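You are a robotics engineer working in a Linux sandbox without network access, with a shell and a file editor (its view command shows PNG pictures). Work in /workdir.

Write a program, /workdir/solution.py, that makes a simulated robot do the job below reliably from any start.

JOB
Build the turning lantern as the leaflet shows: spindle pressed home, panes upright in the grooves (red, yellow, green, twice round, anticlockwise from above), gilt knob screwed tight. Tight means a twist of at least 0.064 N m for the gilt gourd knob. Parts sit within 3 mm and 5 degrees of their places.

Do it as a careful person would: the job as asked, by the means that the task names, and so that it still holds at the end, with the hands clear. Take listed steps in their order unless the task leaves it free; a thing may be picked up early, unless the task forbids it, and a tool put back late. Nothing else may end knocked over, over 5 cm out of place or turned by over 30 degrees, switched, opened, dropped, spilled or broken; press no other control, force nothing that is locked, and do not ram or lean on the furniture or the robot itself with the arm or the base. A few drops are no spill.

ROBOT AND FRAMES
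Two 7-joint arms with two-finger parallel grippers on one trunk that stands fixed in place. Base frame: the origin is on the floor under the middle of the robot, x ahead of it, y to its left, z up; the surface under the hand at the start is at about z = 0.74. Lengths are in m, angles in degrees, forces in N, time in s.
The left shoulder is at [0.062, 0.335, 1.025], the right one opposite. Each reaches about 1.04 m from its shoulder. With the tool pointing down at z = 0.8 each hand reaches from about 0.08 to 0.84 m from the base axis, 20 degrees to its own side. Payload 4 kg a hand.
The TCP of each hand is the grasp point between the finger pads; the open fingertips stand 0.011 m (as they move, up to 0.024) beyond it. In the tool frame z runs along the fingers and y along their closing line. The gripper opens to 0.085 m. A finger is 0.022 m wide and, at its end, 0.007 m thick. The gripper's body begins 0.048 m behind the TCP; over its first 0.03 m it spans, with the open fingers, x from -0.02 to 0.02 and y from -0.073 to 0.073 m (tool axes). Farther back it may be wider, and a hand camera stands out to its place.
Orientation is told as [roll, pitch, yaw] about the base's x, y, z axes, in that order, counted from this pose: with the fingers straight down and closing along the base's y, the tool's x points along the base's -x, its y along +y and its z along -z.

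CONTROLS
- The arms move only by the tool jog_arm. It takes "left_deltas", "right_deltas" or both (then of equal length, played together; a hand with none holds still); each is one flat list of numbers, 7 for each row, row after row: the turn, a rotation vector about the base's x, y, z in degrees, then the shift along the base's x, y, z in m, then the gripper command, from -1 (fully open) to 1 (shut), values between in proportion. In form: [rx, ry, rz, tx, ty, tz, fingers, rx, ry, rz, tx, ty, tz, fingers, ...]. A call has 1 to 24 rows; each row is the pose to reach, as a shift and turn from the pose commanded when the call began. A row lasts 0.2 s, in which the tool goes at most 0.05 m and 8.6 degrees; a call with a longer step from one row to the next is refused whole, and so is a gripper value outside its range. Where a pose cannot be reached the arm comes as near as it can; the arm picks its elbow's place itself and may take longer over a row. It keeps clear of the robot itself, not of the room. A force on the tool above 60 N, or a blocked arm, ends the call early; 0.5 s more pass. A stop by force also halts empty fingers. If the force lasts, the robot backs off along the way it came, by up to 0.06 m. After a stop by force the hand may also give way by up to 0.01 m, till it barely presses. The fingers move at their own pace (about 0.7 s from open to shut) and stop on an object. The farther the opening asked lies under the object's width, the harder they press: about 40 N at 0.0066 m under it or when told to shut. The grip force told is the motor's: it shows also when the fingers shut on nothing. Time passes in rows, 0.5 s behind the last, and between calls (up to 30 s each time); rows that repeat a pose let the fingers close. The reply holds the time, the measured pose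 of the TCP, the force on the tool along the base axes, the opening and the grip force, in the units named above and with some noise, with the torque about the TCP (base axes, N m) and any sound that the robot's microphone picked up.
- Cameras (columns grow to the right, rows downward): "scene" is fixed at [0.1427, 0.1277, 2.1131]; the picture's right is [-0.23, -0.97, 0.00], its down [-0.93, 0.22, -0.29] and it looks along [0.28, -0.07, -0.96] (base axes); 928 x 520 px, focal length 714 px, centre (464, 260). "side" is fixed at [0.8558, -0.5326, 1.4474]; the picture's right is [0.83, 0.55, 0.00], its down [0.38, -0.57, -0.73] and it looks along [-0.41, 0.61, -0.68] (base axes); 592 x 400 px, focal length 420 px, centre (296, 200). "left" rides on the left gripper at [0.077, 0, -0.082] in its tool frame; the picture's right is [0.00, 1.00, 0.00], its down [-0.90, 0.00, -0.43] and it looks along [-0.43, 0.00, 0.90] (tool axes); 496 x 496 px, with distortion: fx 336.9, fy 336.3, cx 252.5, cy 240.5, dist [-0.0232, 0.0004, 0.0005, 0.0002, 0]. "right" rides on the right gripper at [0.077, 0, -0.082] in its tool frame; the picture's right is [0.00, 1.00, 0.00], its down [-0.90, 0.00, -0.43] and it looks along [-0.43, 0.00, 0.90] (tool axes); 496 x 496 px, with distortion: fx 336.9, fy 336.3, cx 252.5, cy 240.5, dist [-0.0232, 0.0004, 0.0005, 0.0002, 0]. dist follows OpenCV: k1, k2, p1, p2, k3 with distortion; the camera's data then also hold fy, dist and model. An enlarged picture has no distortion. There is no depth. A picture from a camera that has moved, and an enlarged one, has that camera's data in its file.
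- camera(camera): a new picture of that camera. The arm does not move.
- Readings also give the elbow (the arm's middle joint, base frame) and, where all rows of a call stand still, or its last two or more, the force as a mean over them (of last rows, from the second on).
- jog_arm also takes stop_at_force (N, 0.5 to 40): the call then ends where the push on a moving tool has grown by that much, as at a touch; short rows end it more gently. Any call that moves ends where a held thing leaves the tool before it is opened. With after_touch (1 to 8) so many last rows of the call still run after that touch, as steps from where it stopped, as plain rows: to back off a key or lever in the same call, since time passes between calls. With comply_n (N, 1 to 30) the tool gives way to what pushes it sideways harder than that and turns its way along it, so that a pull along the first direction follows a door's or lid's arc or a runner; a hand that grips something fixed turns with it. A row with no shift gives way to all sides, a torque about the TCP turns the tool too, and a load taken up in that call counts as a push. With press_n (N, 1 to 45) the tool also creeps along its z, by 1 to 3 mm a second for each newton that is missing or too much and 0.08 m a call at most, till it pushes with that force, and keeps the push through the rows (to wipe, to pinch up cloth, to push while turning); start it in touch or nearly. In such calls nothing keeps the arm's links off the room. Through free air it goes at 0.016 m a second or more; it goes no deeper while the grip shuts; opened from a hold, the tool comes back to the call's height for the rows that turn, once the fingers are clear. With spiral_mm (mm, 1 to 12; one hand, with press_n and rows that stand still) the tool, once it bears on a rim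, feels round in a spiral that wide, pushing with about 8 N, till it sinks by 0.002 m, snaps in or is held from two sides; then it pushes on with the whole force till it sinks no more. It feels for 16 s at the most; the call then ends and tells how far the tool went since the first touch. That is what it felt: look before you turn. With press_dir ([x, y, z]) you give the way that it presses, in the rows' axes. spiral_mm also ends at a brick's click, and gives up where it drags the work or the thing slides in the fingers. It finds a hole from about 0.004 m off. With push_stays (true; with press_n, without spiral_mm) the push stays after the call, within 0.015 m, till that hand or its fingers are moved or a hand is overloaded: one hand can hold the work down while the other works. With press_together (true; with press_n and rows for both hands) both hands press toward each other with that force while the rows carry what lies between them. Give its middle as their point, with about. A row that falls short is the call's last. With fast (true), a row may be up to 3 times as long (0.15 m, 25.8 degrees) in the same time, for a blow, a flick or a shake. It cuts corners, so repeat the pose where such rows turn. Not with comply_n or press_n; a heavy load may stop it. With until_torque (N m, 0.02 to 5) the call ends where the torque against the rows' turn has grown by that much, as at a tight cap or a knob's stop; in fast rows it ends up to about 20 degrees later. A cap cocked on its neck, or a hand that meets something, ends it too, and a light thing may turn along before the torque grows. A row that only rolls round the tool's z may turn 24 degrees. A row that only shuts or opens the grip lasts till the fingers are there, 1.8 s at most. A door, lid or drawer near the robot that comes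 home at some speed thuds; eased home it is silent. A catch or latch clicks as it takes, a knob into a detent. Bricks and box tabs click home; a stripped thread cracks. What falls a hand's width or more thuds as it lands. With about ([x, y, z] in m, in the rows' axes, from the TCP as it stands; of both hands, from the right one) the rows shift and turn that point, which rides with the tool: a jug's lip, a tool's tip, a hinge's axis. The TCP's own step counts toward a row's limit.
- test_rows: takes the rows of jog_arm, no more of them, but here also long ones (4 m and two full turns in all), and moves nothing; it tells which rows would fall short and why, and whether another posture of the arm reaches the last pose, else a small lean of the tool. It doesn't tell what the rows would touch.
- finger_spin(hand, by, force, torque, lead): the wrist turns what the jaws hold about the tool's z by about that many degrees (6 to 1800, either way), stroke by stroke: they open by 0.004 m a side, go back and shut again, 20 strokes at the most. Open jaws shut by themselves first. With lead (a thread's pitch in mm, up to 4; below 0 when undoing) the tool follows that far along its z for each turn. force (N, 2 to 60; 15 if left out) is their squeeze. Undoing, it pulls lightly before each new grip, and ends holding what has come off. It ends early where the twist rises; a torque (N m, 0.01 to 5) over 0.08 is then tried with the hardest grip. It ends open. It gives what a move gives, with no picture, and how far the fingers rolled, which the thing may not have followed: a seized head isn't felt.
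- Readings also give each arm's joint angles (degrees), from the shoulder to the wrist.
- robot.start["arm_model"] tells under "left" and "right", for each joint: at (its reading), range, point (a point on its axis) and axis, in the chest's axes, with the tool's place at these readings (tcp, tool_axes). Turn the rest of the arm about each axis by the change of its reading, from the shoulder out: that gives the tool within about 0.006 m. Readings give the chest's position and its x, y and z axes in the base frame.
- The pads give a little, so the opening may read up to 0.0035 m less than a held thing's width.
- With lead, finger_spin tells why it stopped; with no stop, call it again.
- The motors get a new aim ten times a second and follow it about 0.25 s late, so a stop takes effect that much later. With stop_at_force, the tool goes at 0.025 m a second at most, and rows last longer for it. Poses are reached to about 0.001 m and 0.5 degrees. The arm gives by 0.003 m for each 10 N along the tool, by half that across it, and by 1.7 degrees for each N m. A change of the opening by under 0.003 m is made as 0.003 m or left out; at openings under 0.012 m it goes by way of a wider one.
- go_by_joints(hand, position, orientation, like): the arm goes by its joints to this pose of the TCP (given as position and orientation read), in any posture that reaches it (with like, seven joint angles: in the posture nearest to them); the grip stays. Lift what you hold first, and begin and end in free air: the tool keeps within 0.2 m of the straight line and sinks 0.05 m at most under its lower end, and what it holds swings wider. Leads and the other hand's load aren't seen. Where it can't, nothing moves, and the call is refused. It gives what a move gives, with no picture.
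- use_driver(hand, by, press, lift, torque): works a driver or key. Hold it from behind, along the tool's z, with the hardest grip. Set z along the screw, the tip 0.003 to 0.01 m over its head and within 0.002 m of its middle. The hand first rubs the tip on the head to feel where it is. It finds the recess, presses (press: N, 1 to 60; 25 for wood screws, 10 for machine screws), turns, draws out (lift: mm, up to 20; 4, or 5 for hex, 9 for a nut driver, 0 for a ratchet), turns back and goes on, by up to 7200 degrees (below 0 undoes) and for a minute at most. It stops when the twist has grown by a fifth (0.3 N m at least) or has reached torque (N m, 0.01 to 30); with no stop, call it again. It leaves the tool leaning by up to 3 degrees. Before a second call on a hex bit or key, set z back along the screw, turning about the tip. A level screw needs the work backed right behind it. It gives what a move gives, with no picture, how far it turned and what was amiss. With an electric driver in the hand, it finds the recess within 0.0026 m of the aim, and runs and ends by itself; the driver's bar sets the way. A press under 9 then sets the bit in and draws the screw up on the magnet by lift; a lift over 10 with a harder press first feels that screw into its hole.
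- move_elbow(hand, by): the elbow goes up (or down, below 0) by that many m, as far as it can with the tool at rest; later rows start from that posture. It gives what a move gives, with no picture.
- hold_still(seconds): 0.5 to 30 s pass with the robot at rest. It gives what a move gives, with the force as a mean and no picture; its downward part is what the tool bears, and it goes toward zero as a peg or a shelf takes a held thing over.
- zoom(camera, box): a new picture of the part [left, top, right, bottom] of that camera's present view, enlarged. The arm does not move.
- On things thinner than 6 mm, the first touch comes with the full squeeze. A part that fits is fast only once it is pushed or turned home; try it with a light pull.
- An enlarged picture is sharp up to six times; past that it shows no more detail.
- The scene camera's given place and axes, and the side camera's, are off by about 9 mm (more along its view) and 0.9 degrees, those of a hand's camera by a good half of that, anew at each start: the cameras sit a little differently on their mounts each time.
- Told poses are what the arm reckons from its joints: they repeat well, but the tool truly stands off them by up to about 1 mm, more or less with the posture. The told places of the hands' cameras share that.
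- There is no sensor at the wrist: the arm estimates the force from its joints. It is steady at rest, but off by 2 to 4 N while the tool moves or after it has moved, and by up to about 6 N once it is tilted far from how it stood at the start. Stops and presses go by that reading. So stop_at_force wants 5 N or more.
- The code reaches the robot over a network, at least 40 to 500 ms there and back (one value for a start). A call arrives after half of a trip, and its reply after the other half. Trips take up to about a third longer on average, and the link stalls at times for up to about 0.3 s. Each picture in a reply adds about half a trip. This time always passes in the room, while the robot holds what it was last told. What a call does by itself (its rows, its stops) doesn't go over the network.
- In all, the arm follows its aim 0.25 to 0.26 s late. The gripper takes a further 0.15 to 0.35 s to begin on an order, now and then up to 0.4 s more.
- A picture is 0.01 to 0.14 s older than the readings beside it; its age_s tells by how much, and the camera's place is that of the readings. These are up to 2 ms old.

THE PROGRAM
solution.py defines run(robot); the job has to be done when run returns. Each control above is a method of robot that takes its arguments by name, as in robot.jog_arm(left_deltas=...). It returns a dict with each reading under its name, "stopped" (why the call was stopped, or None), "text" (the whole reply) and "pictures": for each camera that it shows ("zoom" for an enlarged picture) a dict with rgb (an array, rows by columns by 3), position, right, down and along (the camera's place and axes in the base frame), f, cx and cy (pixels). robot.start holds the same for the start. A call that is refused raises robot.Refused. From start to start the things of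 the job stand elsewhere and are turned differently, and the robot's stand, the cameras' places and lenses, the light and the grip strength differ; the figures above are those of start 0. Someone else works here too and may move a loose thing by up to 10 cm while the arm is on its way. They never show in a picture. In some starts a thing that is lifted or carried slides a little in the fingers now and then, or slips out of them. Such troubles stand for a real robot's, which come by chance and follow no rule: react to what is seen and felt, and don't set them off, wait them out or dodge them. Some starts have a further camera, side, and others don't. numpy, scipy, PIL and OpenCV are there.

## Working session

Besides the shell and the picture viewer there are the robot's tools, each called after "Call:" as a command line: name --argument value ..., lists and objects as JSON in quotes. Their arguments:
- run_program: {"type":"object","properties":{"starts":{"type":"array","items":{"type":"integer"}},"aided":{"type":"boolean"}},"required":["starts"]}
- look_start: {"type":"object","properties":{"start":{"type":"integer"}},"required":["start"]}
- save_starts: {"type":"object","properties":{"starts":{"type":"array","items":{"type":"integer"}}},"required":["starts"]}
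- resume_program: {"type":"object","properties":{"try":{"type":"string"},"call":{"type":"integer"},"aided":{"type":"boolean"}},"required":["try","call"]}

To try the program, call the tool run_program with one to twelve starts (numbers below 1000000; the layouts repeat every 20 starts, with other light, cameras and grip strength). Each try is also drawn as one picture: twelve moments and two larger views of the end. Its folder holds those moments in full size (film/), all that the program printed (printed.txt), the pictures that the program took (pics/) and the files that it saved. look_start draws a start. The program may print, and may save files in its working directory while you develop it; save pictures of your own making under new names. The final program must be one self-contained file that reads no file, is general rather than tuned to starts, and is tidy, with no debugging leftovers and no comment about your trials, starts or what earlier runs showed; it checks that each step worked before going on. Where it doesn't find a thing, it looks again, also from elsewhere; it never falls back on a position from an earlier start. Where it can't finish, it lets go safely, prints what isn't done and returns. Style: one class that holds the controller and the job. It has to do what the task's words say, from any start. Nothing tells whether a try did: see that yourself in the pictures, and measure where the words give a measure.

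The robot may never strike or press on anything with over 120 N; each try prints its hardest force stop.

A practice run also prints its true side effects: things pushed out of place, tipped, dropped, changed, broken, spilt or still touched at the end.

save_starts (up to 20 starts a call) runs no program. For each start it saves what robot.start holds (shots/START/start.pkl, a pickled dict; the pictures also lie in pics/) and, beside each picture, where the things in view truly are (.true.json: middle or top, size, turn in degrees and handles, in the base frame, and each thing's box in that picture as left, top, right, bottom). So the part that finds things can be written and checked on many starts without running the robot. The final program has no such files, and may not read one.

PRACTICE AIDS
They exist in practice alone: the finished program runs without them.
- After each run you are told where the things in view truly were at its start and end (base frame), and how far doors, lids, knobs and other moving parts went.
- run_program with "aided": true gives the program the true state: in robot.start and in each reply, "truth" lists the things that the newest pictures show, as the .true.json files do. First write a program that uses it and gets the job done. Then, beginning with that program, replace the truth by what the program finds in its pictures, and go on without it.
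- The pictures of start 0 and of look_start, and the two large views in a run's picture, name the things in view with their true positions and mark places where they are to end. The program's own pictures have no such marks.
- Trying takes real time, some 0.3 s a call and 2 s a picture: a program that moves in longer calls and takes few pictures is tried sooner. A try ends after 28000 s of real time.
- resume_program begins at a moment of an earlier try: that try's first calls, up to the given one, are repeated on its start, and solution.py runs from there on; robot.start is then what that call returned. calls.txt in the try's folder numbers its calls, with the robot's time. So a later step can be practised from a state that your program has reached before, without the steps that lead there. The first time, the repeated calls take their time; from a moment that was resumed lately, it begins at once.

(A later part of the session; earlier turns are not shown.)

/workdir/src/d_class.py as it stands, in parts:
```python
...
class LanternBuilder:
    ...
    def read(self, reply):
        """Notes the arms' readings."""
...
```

Call:
run_program --starts '[88,89,90,91,92,93,94,95,96,97,98,99]'

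```text
start 88: the program ran to its end; ended at 1030 s after 392 calls; force stops 0; side effects: none; picture: runs/048_start88/film.png
truly, at the start (base frame, m): lantern base middle [0.516, -0.05, 0.758], turned 164.0 degrees; battery tea light middle [0.275, 0.097, 0.757], turned -48.0 degrees; battery tea light middle [0.492, 0.161, 0.757], turned 7.0 degrees; battery tea light middle [0.371, 0.157, 0.757], turned -54.0 degrees; paper carp wheel middle [0.288, -0.16, 0.768], turned 103.0 degrees; grooved lantern post middle [0.518, 0.376, 0.818], turned -96.0 degrees; grooved lantern post middle [0.513, 0.321, 0.818], turned -96.0 degrees; grooved lantern post middle [0.508, 0.267, 0.818], turned -96.0 degrees; grooved lantern post middle [0.578, 0.37, 0.818], turned -96.0 degrees; grooved lantern post middle [0.573, 0.316, 0.818], turned -96.0 degrees; grooved lantern post middle [0.567, 0.261, 0.818], turned -96.0 degrees; red lantern pane middle [0.386, -0.226, 0.798], turned -96.0 degrees; yellow lantern pane middle [0.375, -0.322, 0.798], turned -96.0 degrees; green lantern pane middle [0.44, -0.232, 0.798], turned -96.0 degrees; red lantern pane middle [0.43, -0.328, 0.798], turned -96.0 degrees; yellow lantern pane middle [0.495, -0.238, 0.798], turned -96.0 degrees
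truly, at the end (base frame, m): lantern base middle [0.516, -0.05, 0.758], turned 162.0 degrees; battery tea light middle [0.497, -0.028, 0.772], turned -80.0 degrees; battery tea light middle [0.547, -0.044, 0.772], turned -12.0 degrees; battery tea light middle [0.508, -0.078, 0.772], turned -26.0 degrees; paper carp wheel middle [0.516, -0.05, 0.829], turned 85.0 degrees; grooved lantern post middle [0.501, 0.021, 0.828], turned 102.0 degrees; grooved lantern post middle [0.447, -0.028, 0.828], turned 162.0 degrees; grooved lantern post middle [0.462, -0.099, 0.828], turned -138.0 degrees; grooved lantern post middle [0.571, -0.001, 0.828], turned 42.0 degrees; grooved lantern post middle [0.586, -0.072, 0.828], turned -18.0 degrees; grooved lantern post middle [0.532, -0.121, 0.829], turned -78.0 degrees; red lantern pane middle [0.537, 0.012, 0.83], turned -19.0 degrees; yellow lantern pane middle [0.473, -0.002, 0.83], turned 41.0 degrees; green lantern pane middle [0.453, -0.064, 0.83], turned -78.0 degrees; red lantern pane middle [0.497, -0.112, 0.83], turned 162.0 degrees; yellow lantern pane middle [0.56, -0.098, 0.83], turned 42.0 degrees

start 89: the program ran to its end; ended at 1150 s after 404 calls; force stops 0; side effects: none; picture: runs/048_start89/film.png
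truly, at the start (base frame, m): lantern base middle [0.62, -0.009, 0.758], turned 18.0 degrees; battery tea light middle [0.415, -0.085, 0.757], turned -83.0 degrees; battery tea light middle [0.443, 0.019, 0.757], turned 123.0 degrees; battery tea light middle [0.435, -0.321, 0.757], turned 119.0 degrees; paper carp wheel middle [0.394, -0.189, 0.768], turned 149.0 degrees; grooved lantern post middle [0.616, 0.292, 0.818], turned -81.0 degrees; grooved lantern post middle [0.625, 0.237, 0.818], turned -81.0 degrees; grooved lantern post middle [0.633, 0.183, 0.818], turned -81.0 degrees; grooved lantern post middle [0.676, 0.301, 0.818], turned -81.0 degrees; grooved lantern post middle [0.684, 0.247, 0.818], turned -81.0 degrees; grooved lantern post middle [0.693, 0.192, 0.818], turned -81.0 degrees; red lantern pane middle [0.525, -0.228, 0.798], turned -99.0 degrees; yellow lantern pane middle [0.51, -0.323, 0.798], turned -99.0 degrees; green lantern pane middle [0.579, -0.237, 0.798], turned -99.0 degrees; red lantern pane middle [0.564, -0.332, 0.798], turned -99.0 degrees; yellow lantern pane middle [0.633, -0.245, 0.798], turned -99.0 degrees
truly, at the end (base frame, m): lantern base middle [0.549, -0.015, 0.758], turned 10.0 degrees; battery tea light middle [0.577, -0.024, 0.772], turned -27.0 degrees; battery tea light middle [0.525, -0.034, 0.772], turned 120.0 degrees; battery tea light middle [0.543, 0.015, 0.772], turned -171.0 degrees; paper carp wheel middle [0.549, -0.015, 0.829], turned 129.0 degrees; grooved lantern post middle [0.502, 0.041, 0.828], turned 130.0 degrees; grooved lantern post middle [0.523, -0.083, 0.828], turned -110.0 degrees; grooved lantern post middle [0.477, -0.027, 0.829], turned -170.0 degrees; grooved lantern post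 middle [0.574, 0.054, 0.828], turned 69.0 degrees; grooved lantern post middle [0.621, -0.002, 0.829], turned 9.0 degrees; grooved lantern post middle [0.595, -0.071, 0.828], turned -50.0 degrees; red lantern pane middle [0.61, -0.037, 0.83], turned -111.0 degrees; yellow lantern pane middle [0.498, -0.056, 0.83], turned -51.0 degrees; green lantern pane middle [0.538, 0.05, 0.83], turned 9.0 degrees; red lantern pane middle [0.487, 0.008, 0.83], turned -111.0 degrees; yellow lantern pane middle [0.598, 0.027, 0.83], turned -51.0 degrees

start 90: the program ran to its end; ended at 1101 s after 461 calls; force stops 0; side effects: none; picture: runs/048_start90/film.png
truly, at the start (base frame, m): lantern base middle [0.639, 0.065, 0.758], turned 146.0 degrees; battery tea light middle [0.458, -0.016, 0.757], turned -84.0 degrees; battery tea light middle [0.449, 0.089, 0.757], turned -5.0 degrees; battery tea light middle [0.383, 0.191, 0.757], turned -105.0 degrees; paper carp wheel middle [0.476, -0.188, 0.768], turned -38.0 degrees; grooved lantern post middle [0.649, 0.403, 0.818], turned -88.0 degrees; grooved lantern post middle [0.651, 0.348, 0.818], turned -88.0 degrees; grooved lantern post middle [0.653, 0.293, 0.818], turned -88.0 degrees; grooved lantern post middle [0.709, 0.405, 0.818], turned -88.0 degrees; grooved lantern post middle [0.711, 0.35, 0.818], turned -88.0 degrees; grooved lantern post middle [0.713, 0.295, 0.818], turned -88.0 degrees; red lantern pane middle [0.596, -0.187, 0.798], turned -94.0 degrees; yellow lantern pane middle [0.589, -0.282, 0.798], turned -94.0 degrees; green lantern pane middle [0.65, -0.19, 0.798], turned -94.0 degrees; red lantern pane middle [0.644, -0.286, 0.798], turned -94.0 degrees; yellow lantern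 pane middle [0.705, -0.194, 0.798], turned -94.0 degrees
truly, at the end (base frame, m): lantern base middle [0.526, 0.014, 0.758], turned 145.0 degrees; battery tea light middle [0.509, -0.011, 0.772], turned -54.0 degrees; battery tea light middle [0.513, 0.041, 0.772], turned 52.0 degrees; battery tea light middle [0.556, 0.012, 0.772], turned 150.0 degrees; paper carp wheel middle [0.526, 0.014, 0.829], turned -12.0 degrees; grooved lantern post middle [0.466, 0.055, 0.829], turned 145.0 degrees; grooved lantern post middle [0.46, -0.018, 0.828], turned -154.0 degrees; grooved lantern post middle [0.52, -0.059, 0.829], turned -95.0 degrees; grooved lantern post middle [0.532, 0.086, 0.828], turned 85.0 degrees; grooved lantern post middle [0.592, 0.045, 0.828], turned 26.0 degrees; grooved lantern post middle [0.586, -0.028, 0.828], turned -35.0 degrees; red lantern pane middle [0.591, 0.008, 0.83], turned -95.0 degrees; yellow lantern pane middle [0.489, -0.04, 0.83], turned -34.0 degrees; green lantern pane middle [0.554, -0.045, 0.83], turned 26.0 degrees; red lantern pane middle [0.461, 0.018, 0.83], turned -95.0 degrees; yellow lantern pane middle [0.563, 0.067, 0.83], turned -35.0 degrees

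start 91: the program ran to its end; ended at 987 s after 400 calls; force stops 0; side effects: none; picture: runs/048_start91/film.png
truly, at the start (base frame, m): lantern base middle [0.585, 0.092, 0.758], turned 90.0 degrees; battery tea light middle [0.382, 0.142, 0.757], turned 106.0 degrees; battery tea light middle [0.371, 0.206, 0.757], turned 173.0 degrees; battery tea light middle [0.442, 0.017, 0.757], turned 18.0 degrees; paper carp wheel middle [0.379, -0.1, 0.768], turned -88.0 degrees; grooved lantern post middle [0.548, 0.452, 0.818], turned -95.0 degrees; grooved lantern post middle [0.543, 0.397, 0.818], turned -95.0 degrees; grooved lantern post middle [0.539, 0.342, 0.818], turned -95.0 degrees; grooved lantern post middle [0.608, 0.447, 0.818], turned -95.0 degrees; grooved lantern post middle [0.603, 0.392, 0.818], turned -95.0 degrees; grooved lantern post middle [0.599, 0.337, 0.818], turned -95.0 degrees; red lantern pane middle [0.475, -0.135, 0.798], turned -93.0 degrees; yellow lantern pane middle [0.47, -0.231, 0.798], turned -93.0 degrees; green lantern pane middle [0.53, -0.138, 0.798], turned -93.0 degrees; red lantern pane middle [0.525, -0.234, 0.798], turned -93.0 degrees; yellow lantern pane middle [0.585, -0.141, 0.798], turned -93.0 degrees
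truly, at the end (base frame, m): lantern base middle [0.496, 0.055, 0.758], turned 87.0 degrees; battery tea light middle [0.512, 0.081, 0.772], turned 97.0 degrees; battery tea light middle [0.467, 0.056, 0.772], turned 92.0 degrees; battery tea light middle [0.509, 0.029, 0.772], turned -46.0 degrees; paper carp wheel middle [0.497, 0.055, 0.829], turned -73.0 degrees; grooved lantern post middle [0.557, 0.016, 0.828], turned -33.0 degrees; grooved lantern post middle [0.431, 0.022, 0.828], turned -153.0 degrees; grooved lantern post middle [0.493, -0.018, 0.828], turned -93.0 degrees; grooved lantern post middle [0.5, 0.128, 0.828], turned 87.0 degrees; grooved lantern post middle [0.561, 0.089, 0.828], turned 27.0 degrees; grooved lantern post middle [0.435, 0.095, 0.828], turned 147.0 degrees; red lantern pane middle [0.466, 0.113, 0.83], turned 27.0 degrees; yellow lantern pane middle [0.561, 0.052, 0.83], turned -93.0 degrees; green lantern pane middle [0.46, 0.001, 0.83], turned -33.0 degrees; red lantern pane middle [0.526, -0.003, 0.83], turned 27.0 degrees; yellow lantern pane middle [0.431, 0.059, 0.83], turned -94.0 degrees

start 92: the program ran to its end; ended at 1084 s after 427 calls; force stops 0; side effects: none; picture: runs/048_start92/film.png
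truly, at the start (base frame, m): lantern base middle [0.496, -0.063, 0.758], turned 90.0 degrees; battery tea light middle [0.238, -0.291, 0.757], turned -74.0 degrees; battery tea light middle [0.251, -0.095, 0.757], turned 1.0 degrees; battery tea light middle [0.266, -0.407, 0.757], turned 86.0 degrees; paper carp wheel middle [0.374, -0.246, 0.768], turned 134.0 degrees; grooved lantern post middle [0.551, 0.25, 0.818], turned -90.0 degrees; grooved lantern post middle [0.551, 0.195, 0.818], turned -90.0 degrees; grooved lantern post middle [0.551, 0.14, 0.818], turned -90.0 degrees; grooved lantern post middle [0.611, 0.25, 0.818], turned -90.0 degrees; grooved lantern post middle [0.611, 0.195, 0.818], turned -90.0 degrees; grooved lantern post middle [0.611, 0.14, 0.818], turned -90.0 degrees; red lantern pane middle [0.48, -0.311, 0.798], turned -94.0 degrees; yellow lantern pane middle [0.473, -0.406, 0.798], turned -94.0 degrees; green lantern pane middle [0.535, -0.315, 0.798], turned -94.0 degrees; red lantern pane middle [0.528, -0.411, 0.798], turned -94.0 degrees; yellow lantern pane middle [0.59, -0.319, 0.798], turned -94.0 degrees
truly, at the end (base frame, m): lantern base middle [0.496, -0.062, 0.758], turned 89.0 degrees; battery tea light middle [0.512, -0.088, 0.772], turned -158.0 degrees; battery tea light middle [0.467, -0.061, 0.772], turned -14.0 degrees; battery tea light middle [0.512, -0.035, 0.772], turned -110.0 degrees; paper carp wheel middle [0.496, -0.062, 0.829], turned 163.0 degrees; grooved lantern post middle [0.433, -0.025, 0.828], turned 149.0 degrees; grooved lantern post middle [0.495, -0.135, 0.828], turned -91.0 degrees; grooved lantern post middle [0.432, -0.098, 0.828], turned -151.0 degrees; grooved lantern post middle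 [0.56, -0.026, 0.828], turned 30.0 degrees; grooved lantern post middle [0.497, 0.011, 0.828], turned 90.0 degrees; grooved lantern post middle [0.559, -0.099, 0.828], turned -30.0 degrees; red lantern pane middle [0.528, -0.118, 0.83], turned 29.0 degrees; yellow lantern pane middle [0.431, -0.061, 0.83], turned -91.0 degrees; green lantern pane middle [0.463, -0.118, 0.83], turned -31.0 degrees; red lantern pane middle [0.464, -0.005, 0.83], turned 29.0 degrees; yellow lantern pane middle [0.561, -0.062, 0.83], turned -91.0 degrees

start 93: the program ran to its end; ended at 1019 s after 422 calls; force stops 0; side effects: none; picture: runs/048_start93/film.png
truly, at the start (base frame, m): lantern base middle [0.622, 0.133, 0.758], turned -21.0 degrees; battery tea light middle [0.406, 0.16, 0.757], turned -38.0 degrees; battery tea light middle [0.414, -0.012, 0.757], turned -102.0 degrees; battery tea light middle [0.355, -0.023, 0.757], turned 1.0 degrees; paper carp wheel middle [0.412, -0.122, 0.768], turned -97.0 degrees; grooved lantern post middle [0.632, 0.447, 0.818], turned -95.0 degrees; grooved lantern post middle [0.627, 0.392, 0.818], turned -95.0 degrees; grooved lantern post middle [0.623, 0.337, 0.818], turned -95.0 degrees; grooved lantern post middle [0.691, 0.442, 0.818], turned -95.0 degrees; grooved lantern post middle [0.687, 0.387, 0.818], turned -95.0 degrees; grooved lantern post middle [0.683, 0.332, 0.818], turned -95.0 degrees; red lantern pane middle [0.539, -0.139, 0.798], turned -92.0 degrees; yellow lantern pane middle [0.536, -0.235, 0.798], turned -92.0 degrees; green lantern pane middle [0.594, -0.141, 0.798], turned -92.0 degrees; red lantern pane middle [0.591, -0.237, 0.798], turned -92.0 degrees; yellow lantern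 pane middle [0.649, -0.143, 0.798], turned -92.0 degrees
truly, at the end (base frame, m): lantern base middle [0.497, 0.057, 0.758], turned -28.0 degrees; battery tea light middle [0.467, 0.056, 0.772], turned -101.0 degrees; battery tea light middle [0.511, 0.084, 0.772], turned -83.0 degrees; battery tea light middle [0.512, 0.032, 0.772], turned -56.0 degrees; paper carp wheel middle [0.497, 0.057, 0.829], turned -95.0 degrees; grooved lantern post middle [0.432, 0.092, 0.828], turned 152.0 degrees; grooved lantern post middle [0.499, -0.015, 0.829], turned -88.0 degrees; grooved lantern post middle [0.435, 0.019, 0.828], turned -149.0 degrees; grooved lantern post middle [0.559, 0.096, 0.828], turned 32.0 degrees; grooved lantern post middle [0.494, 0.13, 0.828], turned 92.0 degrees; grooved lantern post middle [0.561, 0.023, 0.828], turned -28.0 degrees; red lantern pane middle [0.462, 0.113, 0.83], turned 32.0 degrees; yellow lantern pane middle [0.431, 0.055, 0.83], turned -88.0 degrees; green lantern pane middle [0.466, 0.0, 0.83], turned -28.0 degrees; red lantern pane middle [0.531, 0.002, 0.83], turned 32.0 degrees; yellow lantern pane middle [0.562, 0.06, 0.83], turned -89.0 degrees

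start 94: the program ran to its end; ended at 1013 s after 415 calls; force stops 0; side effects: none; picture: runs/048_start94/film.png
truly, at the start (base frame, m): lantern base middle [0.603, 0.15, 0.758], turned 149.0 degrees; battery tea light middle [0.394, 0.104, 0.757], turned 93.0 degrees; battery tea light middle [0.421, 0.171, 0.757], turned -161.0 degrees; battery tea light middle [0.605, -0.014, 0.757], turned -69.0 degrees; paper carp wheel middle [0.465, -0.109, 0.768], turned -11.0 degrees; grooved lantern post middle [0.624, 0.446, 0.818], turned -73.0 degrees; grooved lantern post middle [0.64, 0.393, 0.818], turned -73.0 degrees; grooved lantern post middle [0.657, 0.341, 0.818], turned -73.0 degrees; grooved lantern post middle [0.682, 0.463, 0.818], turned -73.0 degrees; grooved lantern post middle [0.698, 0.411, 0.818], turned -73.0 degrees; grooved lantern post middle [0.714, 0.358, 0.818], turned -73.0 degrees; red lantern pane middle [0.602, -0.103, 0.798], turned -111.0 degrees; yellow lantern pane middle [0.568, -0.193, 0.798], turned -111.0 degrees; green lantern pane middle [0.653, -0.123, 0.798], turned -111.0 degrees; red lantern pane middle [0.619, -0.212, 0.798], turned -111.0 degrees; yellow lantern pane middle [0.705, -0.142, 0.798], turned -111.0 degrees
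truly, at the end (base frame, m): lantern base middle [0.485, 0.064, 0.758], turned 144.0 degrees; battery tea light middle [0.473, 0.092, 0.772], turned 148.0 degrees; battery tea light middle [0.468, 0.04, 0.772], turned -165.0 degrees; battery tea light middle [0.515, 0.061, 0.772], turned -162.0 degrees; paper carp wheel middle [0.486, 0.064, 0.829], turned -2.0 degrees; grooved lantern post middle [0.544, 0.02, 0.828], turned -37.0 degrees; grooved lantern post middle [0.418, 0.035, 0.828], turned -157.0 degrees; grooved lantern post middle [0.477, -0.009, 0.828], turned -97.0 degrees; grooved lantern post middle [0.494, 0.136, 0.828], turned 83.0 degrees; grooved lantern post middle [0.552, 0.092, 0.828], turned 23.0 degrees; grooved lantern post middle [0.427, 0.107, 0.828], turned 143.0 degrees; red lantern pane middle [0.446, 0.011, 0.83], turned -37.0 degrees; yellow lantern pane middle [0.459, 0.123, 0.83], turned 23.0 degrees; green lantern pane middle [0.42, 0.071, 0.83], turned -97.0 degrees; red lantern pane middle [0.524, 0.116, 0.83], turned -37.0 degrees; yellow lantern pane middle [0.511, 0.004, 0.83], turned -157.0 degrees

start 95: the program ran to its end; ended at 1010 s after 394 calls; force stops 0; side effects: none; picture: runs/048_start95/film.png
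truly, at the start (base frame, m): lantern base middle [0.458, -0.044, 0.758], turned -177.0 degrees; battery tea light middle [0.404, -0.217, 0.757], turned 12.0 degrees; battery tea light middle [0.523, -0.181, 0.757], turned -37.0 degrees; battery tea light middle [0.309, -0.096, 0.757], turned -15.0 degrees; paper carp wheel middle [0.296, -0.206, 0.768], turned -23.0 degrees; grooved lantern post middle [0.52, 0.305, 0.818], turned -69.0 degrees; grooved lantern post middle [0.54, 0.253, 0.818], turned -69.0 degrees; grooved lantern post middle [0.559, 0.202, 0.818], turned -69.0 degrees; grooved lantern post middle [0.577, 0.326, 0.818], turned -69.0 degrees; grooved lantern post middle [0.596, 0.274, 0.818], turned -69.0 degrees; grooved lantern post middle [0.615, 0.223, 0.818], turned -69.0 degrees; red lantern pane middle [0.482, -0.288, 0.798], turned -83.0 degrees; yellow lantern pane middle [0.494, -0.383, 0.798], turned -83.0 degrees; green lantern pane middle [0.537, -0.281, 0.798], turned -83.0 degrees; red lantern pane middle [0.549, -0.376, 0.798], turned -83.0 degrees; yellow lantern pane middle [0.591, -0.274, 0.798], turned -83.0 degrees
truly, at the end (base frame, m): lantern base middle [0.458, -0.043, 0.758], turned -178.0 degrees; battery tea light middle [0.46, -0.074, 0.772], turned -1.0 degrees; battery tea light middle [0.484, -0.027, 0.772], turned -65.0 degrees; battery tea light middle [0.432, -0.029, 0.772], turned 32.0 degrees; paper carp wheel middle [0.458, -0.043, 0.829], turned -36.0 degrees; grooved lantern post middle [0.385, -0.046, 0.828], turned -178.0 degrees; grooved lantern post middle [0.497, -0.105, 0.828], turned -58.0 degrees; grooved lantern post middle [0.424, -0.108, 0.828], turned -118.0 degrees; grooved lantern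 post middle [0.492, 0.022, 0.828], turned 62.0 degrees; grooved lantern post middle [0.419, 0.019, 0.828], turned 123.0 degrees; grooved lantern post middle [0.531, -0.04, 0.828], turned 3.0 degrees; red lantern pane middle [0.46, -0.108, 0.83], turned 2.0 degrees; yellow lantern pane middle [0.4, -0.013, 0.83], turned 62.0 degrees; green lantern pane middle [0.513, -0.008, 0.83], turned -58.0 degrees; red lantern pane middle [0.456, 0.022, 0.83], turned 2.0 degrees; yellow lantern pane middle [0.515, -0.074, 0.83], turned 62.0 degrees

start 96: the program ran to its end; ended at 1133 s after 433 calls; force stops 0; side effects: none; picture: runs/048_start96/film.png
truly, at the start (base frame, m): lantern base middle [0.63, -0.03, 0.758], turned -90.0 degrees; battery tea light middle [0.472, 0.044, 0.757], turned 53.0 degrees; battery tea light middle [0.618, 0.118, 0.757], turned 153.0 degrees; battery tea light middle [0.519, -0.304, 0.757], turned 143.0 degrees; paper carp wheel middle [0.46, -0.108, 0.768], turned 134.0 degrees; grooved lantern post middle [0.689, 0.317, 0.818], turned -87.0 degrees; grooved lantern post middle [0.692, 0.262, 0.818], turned -87.0 degrees; grooved lantern post middle [0.695, 0.207, 0.818], turned -87.0 degrees; grooved lantern post middle [0.749, 0.319, 0.818], turned -87.0 degrees; grooved lantern post middle [0.752, 0.264, 0.818], turned -87.0 degrees; grooved lantern post middle [0.755, 0.209, 0.818], turned -87.0 degrees; red lantern pane middle [0.622, -0.286, 0.798], turned -68.0 degrees; yellow lantern pane middle [0.659, -0.375, 0.798], turned -68.0 degrees; green lantern pane middle [0.673, -0.265, 0.798], turned -68.0 degrees; red lantern pane middle [0.71, -0.354, 0.798], turned -68.0 degrees; yellow lantern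 pane middle [0.724, -0.244, 0.798], turned -68.0 degrees
truly, at the end (base frame, m): lantern base middle [0.558, -0.024, 0.758], turned -90.0 degrees; battery tea light middle [0.589, -0.024, 0.772], turned -10.0 degrees; battery tea light middle [0.544, -0.05, 0.772], turned 125.0 degrees; battery tea light middle [0.544, 0.001, 0.772], turned 156.0 degrees; paper carp wheel middle [0.559, -0.024, 0.829], turned -151.0 degrees; grooved lantern post middle [0.558, -0.097, 0.828], turned -90.0 degrees; grooved lantern post middle [0.495, 0.013, 0.828], turned 150.0 degrees; grooved lantern post middle [0.495, -0.06, 0.828], turned -150.0 degrees; grooved lantern post middle [0.622, 0.012, 0.828], turned 29.0 degrees; grooved lantern post middle [0.558, 0.049, 0.828], turned 90.0 degrees; grooved lantern post middle [0.621, -0.061, 0.828], turned -30.0 degrees; red lantern pane middle [0.525, -0.08, 0.83], turned -31.0 degrees; yellow lantern pane middle [0.526, 0.032, 0.83], turned 29.0 degrees; green lantern pane middle [0.493, -0.024, 0.83], turned -91.0 degrees; red lantern pane middle [0.591, 0.032, 0.83], turned -31.0 degrees; yellow lantern pane middle [0.591, -0.08, 0.83], turned 29.0 degrees

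start 97: the program ran to its end; ended at 1045 s after 404 calls; force stops 0; side effects: none; picture: runs/048_start97/film.png
truly, at the start (base frame, m): lantern base middle [0.53, -0.079, 0.758], turned -66.0 degrees; battery tea light middle [0.431, 0.108, 0.757], turned 102.0 degrees; battery tea light middle [0.334, -0.065, 0.757], turned -52.0 degrees; battery tea light middle [0.321, 0.104, 0.757], turned -75.0 degrees; paper carp wheel middle [0.311, -0.17, 0.768], turned -69.0 degrees; grooved lantern post middle [0.551, 0.304, 0.818], turned -115.0 degrees; grooved lantern post middle [0.527, 0.254, 0.818], turned -115.0 degrees; grooved lantern post middle [0.504, 0.204, 0.818], turned -115.0 degrees; grooved lantern post middle [0.605, 0.278, 0.818], turned -115.0 degrees; grooved lantern post middle [0.581, 0.228, 0.818], turned -115.0 degrees; grooved lantern post middle [0.558, 0.179, 0.818], turned -115.0 degrees; red lantern pane middle [0.416, -0.275, 0.798], turned -88.0 degrees; yellow lantern pane middle [0.419, -0.371, 0.798], turned -88.0 degrees; green lantern pane middle [0.47, -0.273, 0.798], turned -88.0 degrees; red lantern pane middle [0.474, -0.369, 0.798], turned -88.0 degrees; yellow lantern pane middle [0.525, -0.271, 0.798], turned -88.0 degrees
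truly, at the end (base frame, m): lantern base middle [0.518, -0.064, 0.758], turned -67.0 degrees; battery tea light middle [0.545, -0.052, 0.772], turned 95.0 degrees; battery tea light middle [0.515, -0.095, 0.772], turned -119.0 degrees; battery tea light middle [0.494, -0.046, 0.772], turned -156.0 degrees; paper carp wheel middle [0.517, -0.064, 0.829], turned -90.0 degrees; grooved lantern post middle [0.489, 0.003, 0.828], turned 113.0 degrees; grooved lantern post middle [0.445, -0.056, 0.828], turned 173.0 degrees; grooved lantern post middle [0.474, -0.123, 0.828], turned -127.0 degrees; grooved lantern post middle [0.562, -0.006, 0.828], turned 54.0 degrees; grooved lantern post middle [0.591, -0.072, 0.829], turned -7.0 degrees; grooved lantern post middle [0.547, -0.131, 0.829], turned -67.0 degrees; red lantern pane middle [0.51, -0.129, 0.83], turned -7.0 degrees; yellow lantern pane middle [0.57, -0.103, 0.83], turned 53.0 degrees; green lantern pane middle [0.458, -0.09, 0.83], turned -67.0 degrees; red lantern pane middle [0.525, 0.001, 0.83], turned 173.0 degrees; yellow lantern pane middle [0.466, -0.025, 0.83], turned 53.0 degrees

start 98: the program ran to its end; ended at 1103 s after 435 calls; force stops 0; side effects: none; picture: runs/048_start98/film.png
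truly, at the start (base frame, m): lantern base middle [0.508, -0.088, 0.758], turned 151.0 degrees; battery tea light middle [0.292, -0.096, 0.757], turned 95.0 degrees; battery tea light middle [0.303, 0.003, 0.757], turned 66.0 degrees; battery tea light middle [0.373, 0.081, 0.757], turned -18.0 degrees; paper carp wheel middle [0.37, -0.311, 0.768], turned 88.0 degrees; grooved lantern post middle [0.533, 0.309, 0.818], turned -95.0 degrees; grooved lantern post middle [0.528, 0.255, 0.818], turned -95.0 degrees; grooved lantern post middle [0.523, 0.2, 0.818], turned -95.0 degrees; grooved lantern post middle [0.593, 0.304, 0.818], turned -95.0 degrees; grooved lantern post middle [0.588, 0.249, 0.818], turned -95.0 degrees; grooved lantern post middle [0.583, 0.194, 0.818], turned -95.0 degrees; red lantern pane middle [0.491, -0.282, 0.798], turned -93.0 degrees; yellow lantern pane middle [0.486, -0.377, 0.798], turned -93.0 degrees; green lantern pane middle [0.546, -0.285, 0.798], turned -93.0 degrees; red lantern pane middle [0.541, -0.381, 0.798], turned -93.0 degrees; yellow lantern pane middle [0.601, -0.288, 0.798], turned -93.0 degrees
truly, at the end (base frame, m): lantern base middle [0.501, -0.081, 0.758], turned 148.0 degrees; battery tea light middle [0.486, -0.055, 0.772], turned 77.0 degrees; battery tea light middle [0.531, -0.082, 0.772], turned 34.0 degrees; battery tea light middle [0.485, -0.106, 0.772], turned -4.0 degrees; paper carp wheel middle [0.501, -0.081, 0.829], turned 90.0 degrees; grooved lantern post middle [0.499, -0.154, 0.829], turned -92.0 degrees; grooved lantern post middle [0.439, -0.043, 0.829], turned 148.0 degrees; grooved lantern post middle [0.437, -0.116, 0.828], turned -152.0 degrees; grooved lantern post middle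 [0.565, -0.046, 0.829], turned 29.0 degrees; grooved lantern post middle [0.563, -0.119, 0.829], turned -32.0 degrees; grooved lantern post middle [0.503, -0.008, 0.828], turned 88.0 degrees; red lantern pane middle [0.535, -0.025, 0.83], turned -32.0 degrees; yellow lantern pane middle [0.47, -0.023, 0.83], turned 29.0 degrees; green lantern pane middle [0.566, -0.083, 0.83], turned -92.0 degrees; red lantern pane middle [0.467, -0.136, 0.83], turned -32.0 degrees; yellow lantern pane middle [0.532, -0.138, 0.83], turned 28.0 degrees

start 99: the program ran to its end; ended at 1140 s after 412 calls; force stops 0; side effects: none; picture: runs/048_start99/film.png
truly, at the start (base frame, m): lantern base middle [0.599, 0.039, 0.758], turned -90.0 degrees; battery tea light middle [0.42, 0.056, 0.757], turned -62.0 degrees; battery tea light middle [0.642, -0.109, 0.757], turned -107.0 degrees; battery tea light middle [0.553, -0.121, 0.757], turned -116.0 degrees; paper carp wheel middle [0.44, -0.132, 0.768], turned 69.0 degrees; grooved lantern post middle [0.612, 0.354, 0.818], turned -84.0 degrees; grooved lantern post middle [0.618, 0.3, 0.818], turned -84.0 degrees; grooved lantern post middle [0.624, 0.245, 0.818], turned -84.0 degrees; grooved lantern post middle [0.672, 0.361, 0.818], turned -84.0 degrees; grooved lantern post middle [0.678, 0.306, 0.818], turned -84.0 degrees; grooved lantern post middle [0.684, 0.251, 0.818], turned -84.0 degrees; red lantern pane middle [0.596, -0.231, 0.798], turned -96.0 degrees; yellow lantern pane middle [0.586, -0.326, 0.798], turned -96.0 degrees; green lantern pane middle [0.651, -0.236, 0.798], turned -96.0 degrees; red lantern pane middle [0.64, -0.332, 0.798], turned -96.0 degrees; yellow lantern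 pane middle [0.705, -0.242, 0.798], turned -96.0 degrees
truly, at the end (base frame, m): lantern base middle [0.541, 0.003, 0.758], turned -90.0 degrees; battery tea light middle [0.526, -0.022, 0.772], turned -45.0 degrees; battery tea light middle [0.571, 0.004, 0.772], turned -58.0 degrees; battery tea light middle [0.526, 0.028, 0.772], turned -160.0 degrees; paper carp wheel middle [0.541, 0.003, 0.829], turned 84.0 degrees; grooved lantern post middle [0.477, 0.039, 0.828], turned 150.0 degrees; grooved lantern post middle [0.541, -0.07, 0.828], turned -90.0 degrees; grooved lantern post middle [0.478, -0.033, 0.828], turned -150.0 degrees; grooved lantern post middle [0.54, 0.076, 0.828], turned 90.0 degrees; grooved lantern post middle [0.604, 0.04, 0.828], turned 30.0 degrees; grooved lantern post middle [0.604, -0.033, 0.828], turned -30.0 degrees; red lantern pane middle [0.509, -0.053, 0.83], turned -31.0 degrees; yellow lantern pane middle [0.574, -0.053, 0.83], turned 30.0 degrees; green lantern pane middle [0.476, 0.003, 0.83], turned -90.0 degrees; red lantern pane middle [0.573, 0.06, 0.83], turned -31.0 degrees; yellow lantern pane middle [0.508, 0.06, 0.83], turned -150.0 degrees
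```

```bash
cd /workdir && cmp solution.py final_048.py && for d in runs/048_*; do echo "== $d: printed $(tr -d ' \n' < $d/printed.txt | wc -c) chars; $(ls $d | tr '\n' ' ')"; done; cat endv.py; tail -12 runs/048_start88/calls.txt | cut -c1-220
```

```text
== runs/048_start88: printed 0 chars; calls.txt film film.png pics printed.txt solution.py 
== runs/048_start89: printed 0 chars; calls.txt film film.png pics printed.txt solution.py 
== runs/048_start90: printed 0 chars; calls.txt film film.png pics printed.txt solution.py 
== runs/048_start91: printed 0 chars; calls.txt film film.png pics printed.txt solution.py 
== runs/048_start92: printed 0 chars; calls.txt film film.png pics printed.txt solution.py 
== runs/048_start93: printed 0 chars; calls.txt film film.png pics printed.txt solution.py 
== runs/048_start94: printed 0 chars; calls.txt film film.png pics printed.txt solution.py 
== runs/048_start95: printed 0 chars; calls.txt film film.png pics printed.txt solution.py 
== runs/048_start96: printed 0 chars; calls.txt film film.png pics printed.txt solution.py 
== runs/048_start97: printed 0 chars; calls.txt film film.png pics printed.txt solution.py 
== runs/048_start98: printed 0 chars; calls.txt film film.png pics printed.txt solution.py 
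== runs/048_start99: printed 0 chars; calls.txt film film.png pics printed.txt solution.py 
import sys,cv2,numpy as np
ims=[]
for r in sys.argv[1:]:
    im=cv2.imread(f'runs/{r}/film.png'); ims.append(np.hstack([im[620:980,:640],im[620:980,760:1160]]))
rows=[np.hstack(ims[i:i+2]+[np.zeros_like(ims[0])]*(2-len(ims[i:i+2]))) for i in range(0,len(ims),2)]
cv2.imwrite('/tmp/m.png',np.vstack(rows))
381 973.2 s jog_arm
382 973.4 s zoom
383 975.1 s jog_arm
384 1007.7 s finger_spin
385 1009.4 s jog_arm
386 1009.6 s zoom
387 1011.3 s jog_arm
388 1023.3 s finger_spin
389 1025.0 s jog_arm
390 1025.2 s zoom
391 1026.9 s jog_arm
392 1029.9 s jog_arm
```

```bash
cd /workdir && python3 endv.py 048_start88 048_start89 048_start90 048_start91 048_start92 048_start93 && cp /tmp/m.png /tmp/m1.png && python3 endv.py 048_start94 048_start95 048_start96 048_start97 048_start98 048_start99 && cp /tmp/m.png /tmp/m2.png
```

```text
(no output)
```

View /tmp/m1.png

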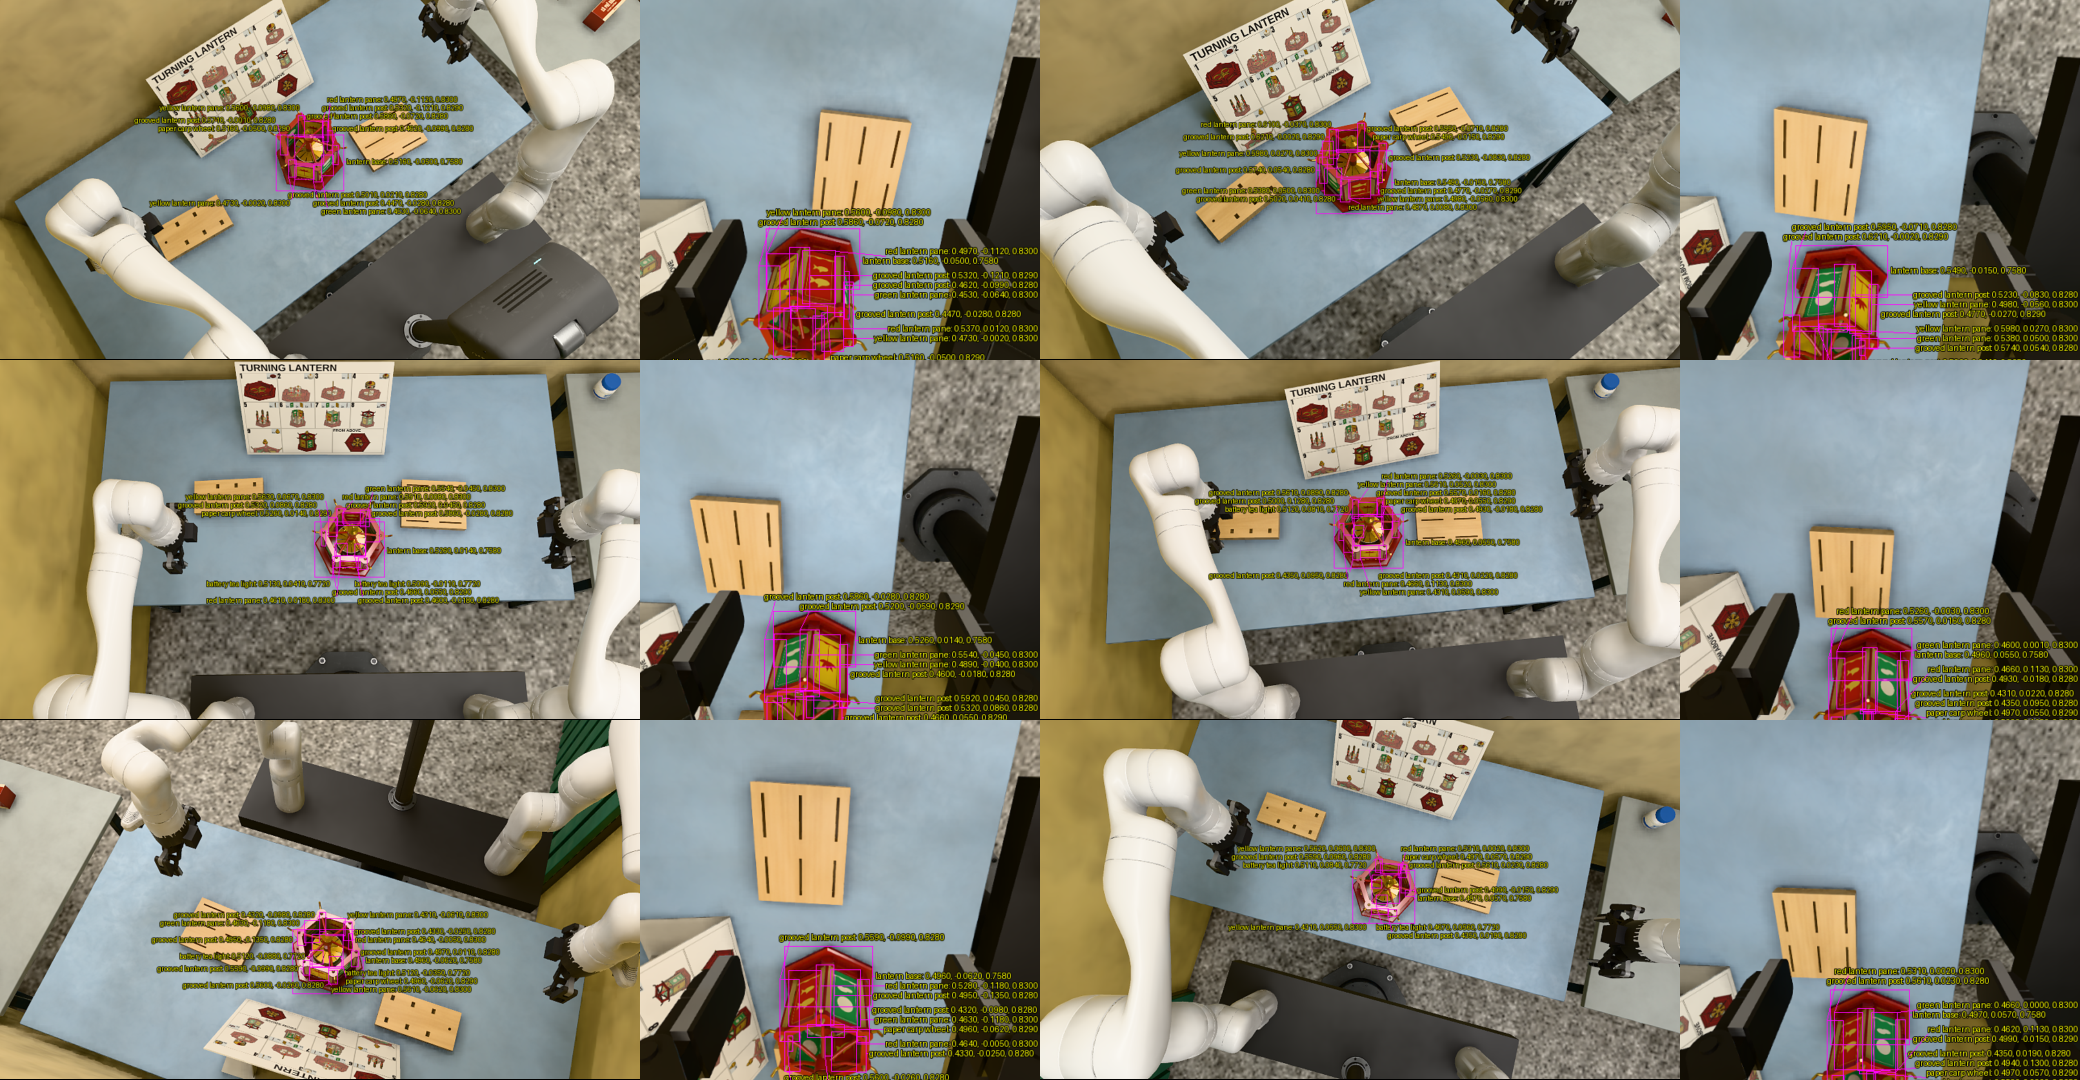

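View /tmp/m2.png

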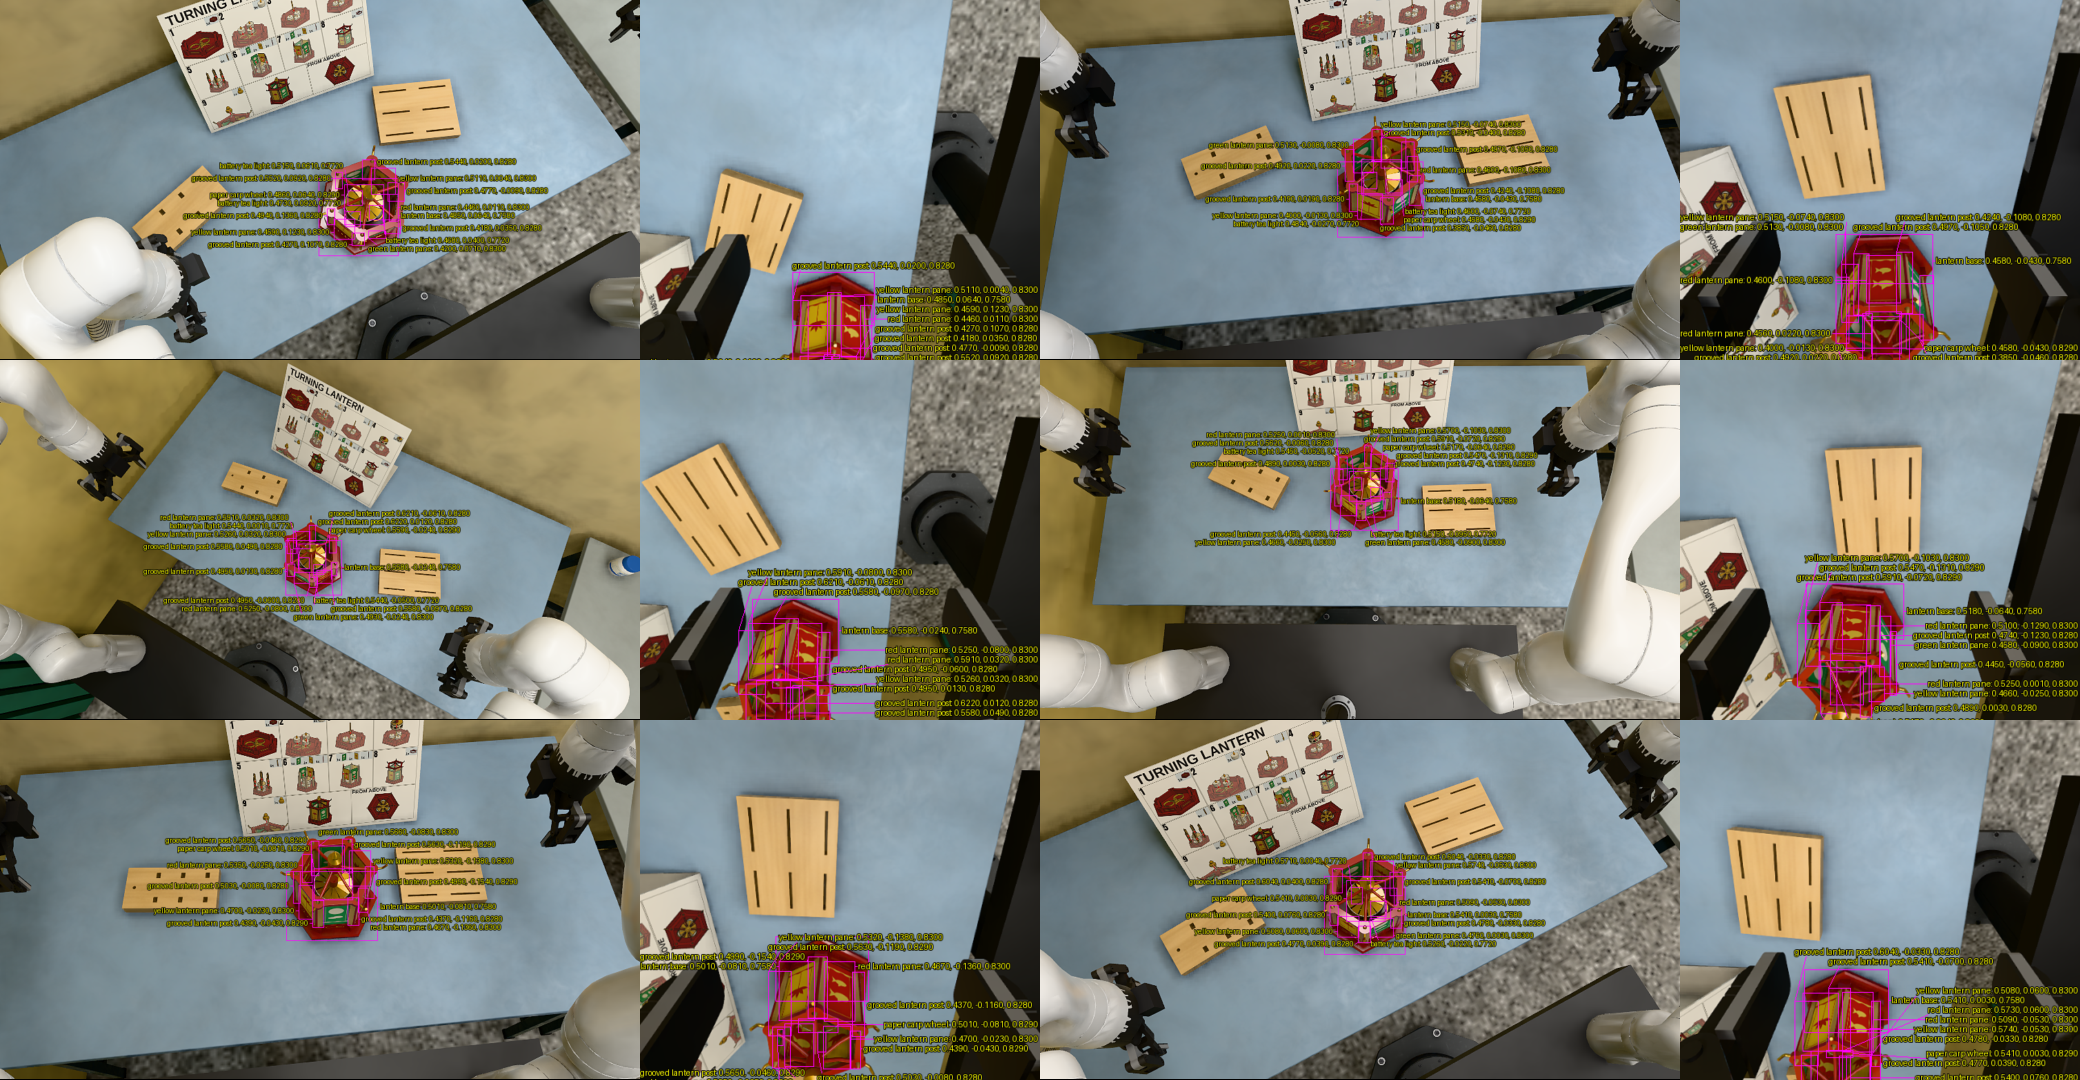

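```bash
cd /workdir && python3 - <<'P'
import numpy as np,glob,cv2,re
E={88:((.516,-.05),"r .537 .012;y .473 -.002;g .453 -.064;r .497 -.112;y .56 -.098"),
89:((.549,-.015),"r .61 -.037;y .498 -.056;g .538 .05;r .487 .008;y .598 .027"),
90:((.526,.014),"r .591 .008;y .489 -.04;g .554 -.045;r .461 .018;y .563 .067"),
91:((.496,.055),"r .466 .113;y .561 .052;g .46 .001;r .526 -.003;y .431 .059"),
92:((.496,-.062),"r .528 -.118;y .431 -.061;g .463 -.118;r .464 -.005;y .561 -.062"),
93:((.497,.057),"r .462 .113;y .431 .055;g .466 0;r .531 .002;y .562 .06"),
94:((.485,.064),"r .446 .011;y .459 .123;g .42 .071;r .524 .116;y .511 .004"),
95:((.458,-.043),"r .46 -.108;y .4 -.013;g .513 -.008;r .456 .022;y .515 -.074"),
96:((.558,-.024),"r .525 -.08;y .526 .032;g .493 -.024;r .591 .032;y .591 -.08"),
97:((.518,-.064),"r .51 -.129;y .57 -.103;g .458 -.09;r .525 .001;y .466 -.025"),
98:((.501,-.081),"r .535 -.025;y .47 -.023;g .566 -.083;r .467 -.136;y .532 -.138"),
99:((.541,.003),"r .509 -.053;y .574 -.053;g .476 .003;r .573 .06;y .508 .06")}
ims=[]
for s,(c,t) in E.items():
    P=[(w.split()[0],np.array(list(map(float,w.split()[1:])))-c) for w in t.split(';')]
    a=[np.degrees(np.arctan2(p[1],p[0])) for _,p in P]; o=['?']*6
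    for (k,p),x in zip(P,a): o[int(round((x-a[0])/60))%6]=k
    calls=open(f'runs/048_start{s}/calls.txt').read()
    print(s,''.join(o),'radius',[round(np.linalg.norm(p)*1e3) for _,p in P],'spins',calls.count('finger_spin'),'scene looks',len(re.findall(r' camera',calls)))
    f=sorted(glob.glob(f'runs/048_start{s}/pics/*zoom.png'),key=lambda n:int(n.split('/')[-1].split('_')[0]))[-1]
    im=cv2.resize(cv2.imread(f),(280,280)); cv2.putText(im,str(s),(4,20),0,0.7,(0,255,0),2); ims.append(im)
cv2.imwrite('/tmp/m.png',np.vstack([np.hstack(ims[i:i+6]) for i in (0,6)]))
P
ls runs/048_start90/pics | head -8; ls runs/048_start90/pics/*zoom.png | wc -l; cat runs/048_start90/pics/$(ls runs/048_start90/pics | grep zoom.json | tail -1) | head -c 700
```

```text
88 rygry? radius [65, 64, 65, 65, 65] spins 7 scene looks 2
89 rygry? radius [65, 65, 66, 66, 65] spins 7 scene looks 2
90 ry?ryg radius [65, 65, 65, 65, 65] spins 7 scene looks 2
91 rygry? radius [65, 65, 65, 65, 65] spins 7 scene looks 2
92 ry?ryg radius [64, 65, 65, 65, 65] spins 7 scene looks 2
93 rygry? radius [66, 66, 65, 65, 65] spins 7 scene looks 2
94 ry?ryg radius [66, 64, 65, 65, 65] spins 7 scene looks 2
95 rygry? radius [65, 65, 65, 65, 65] spins 7 scene looks 2
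96 ry?ryg radius [65, 64, 65, 65, 65] spins 7 scene looks 2
97 ry?ryg radius [65, 65, 65, 65, 65] spins 7 scene looks 2
98 ry?ryg radius [66, 66, 65, 65, 65] spins 7 scene looks 2
99 ry?ryg radius [64, 65, 65, 65, 66] spins 7 scene looks 2
000_left.json
000_left.png
000_right.json
000_right.png
000_scene.json
000_scene.png
000_side.json
000_side.png
130
{"position": [0.5777, -0.0468, 1.0407], "right": [-0.7591, -0.651, 0.0012], "down": [-0.588, 0.6864, 0.4281], "along": [-0.2795, 0.3242, -0.9037], "f": 940.7, "cx": 263.6, "cy": -4.3, "age_s": 0.041}
```

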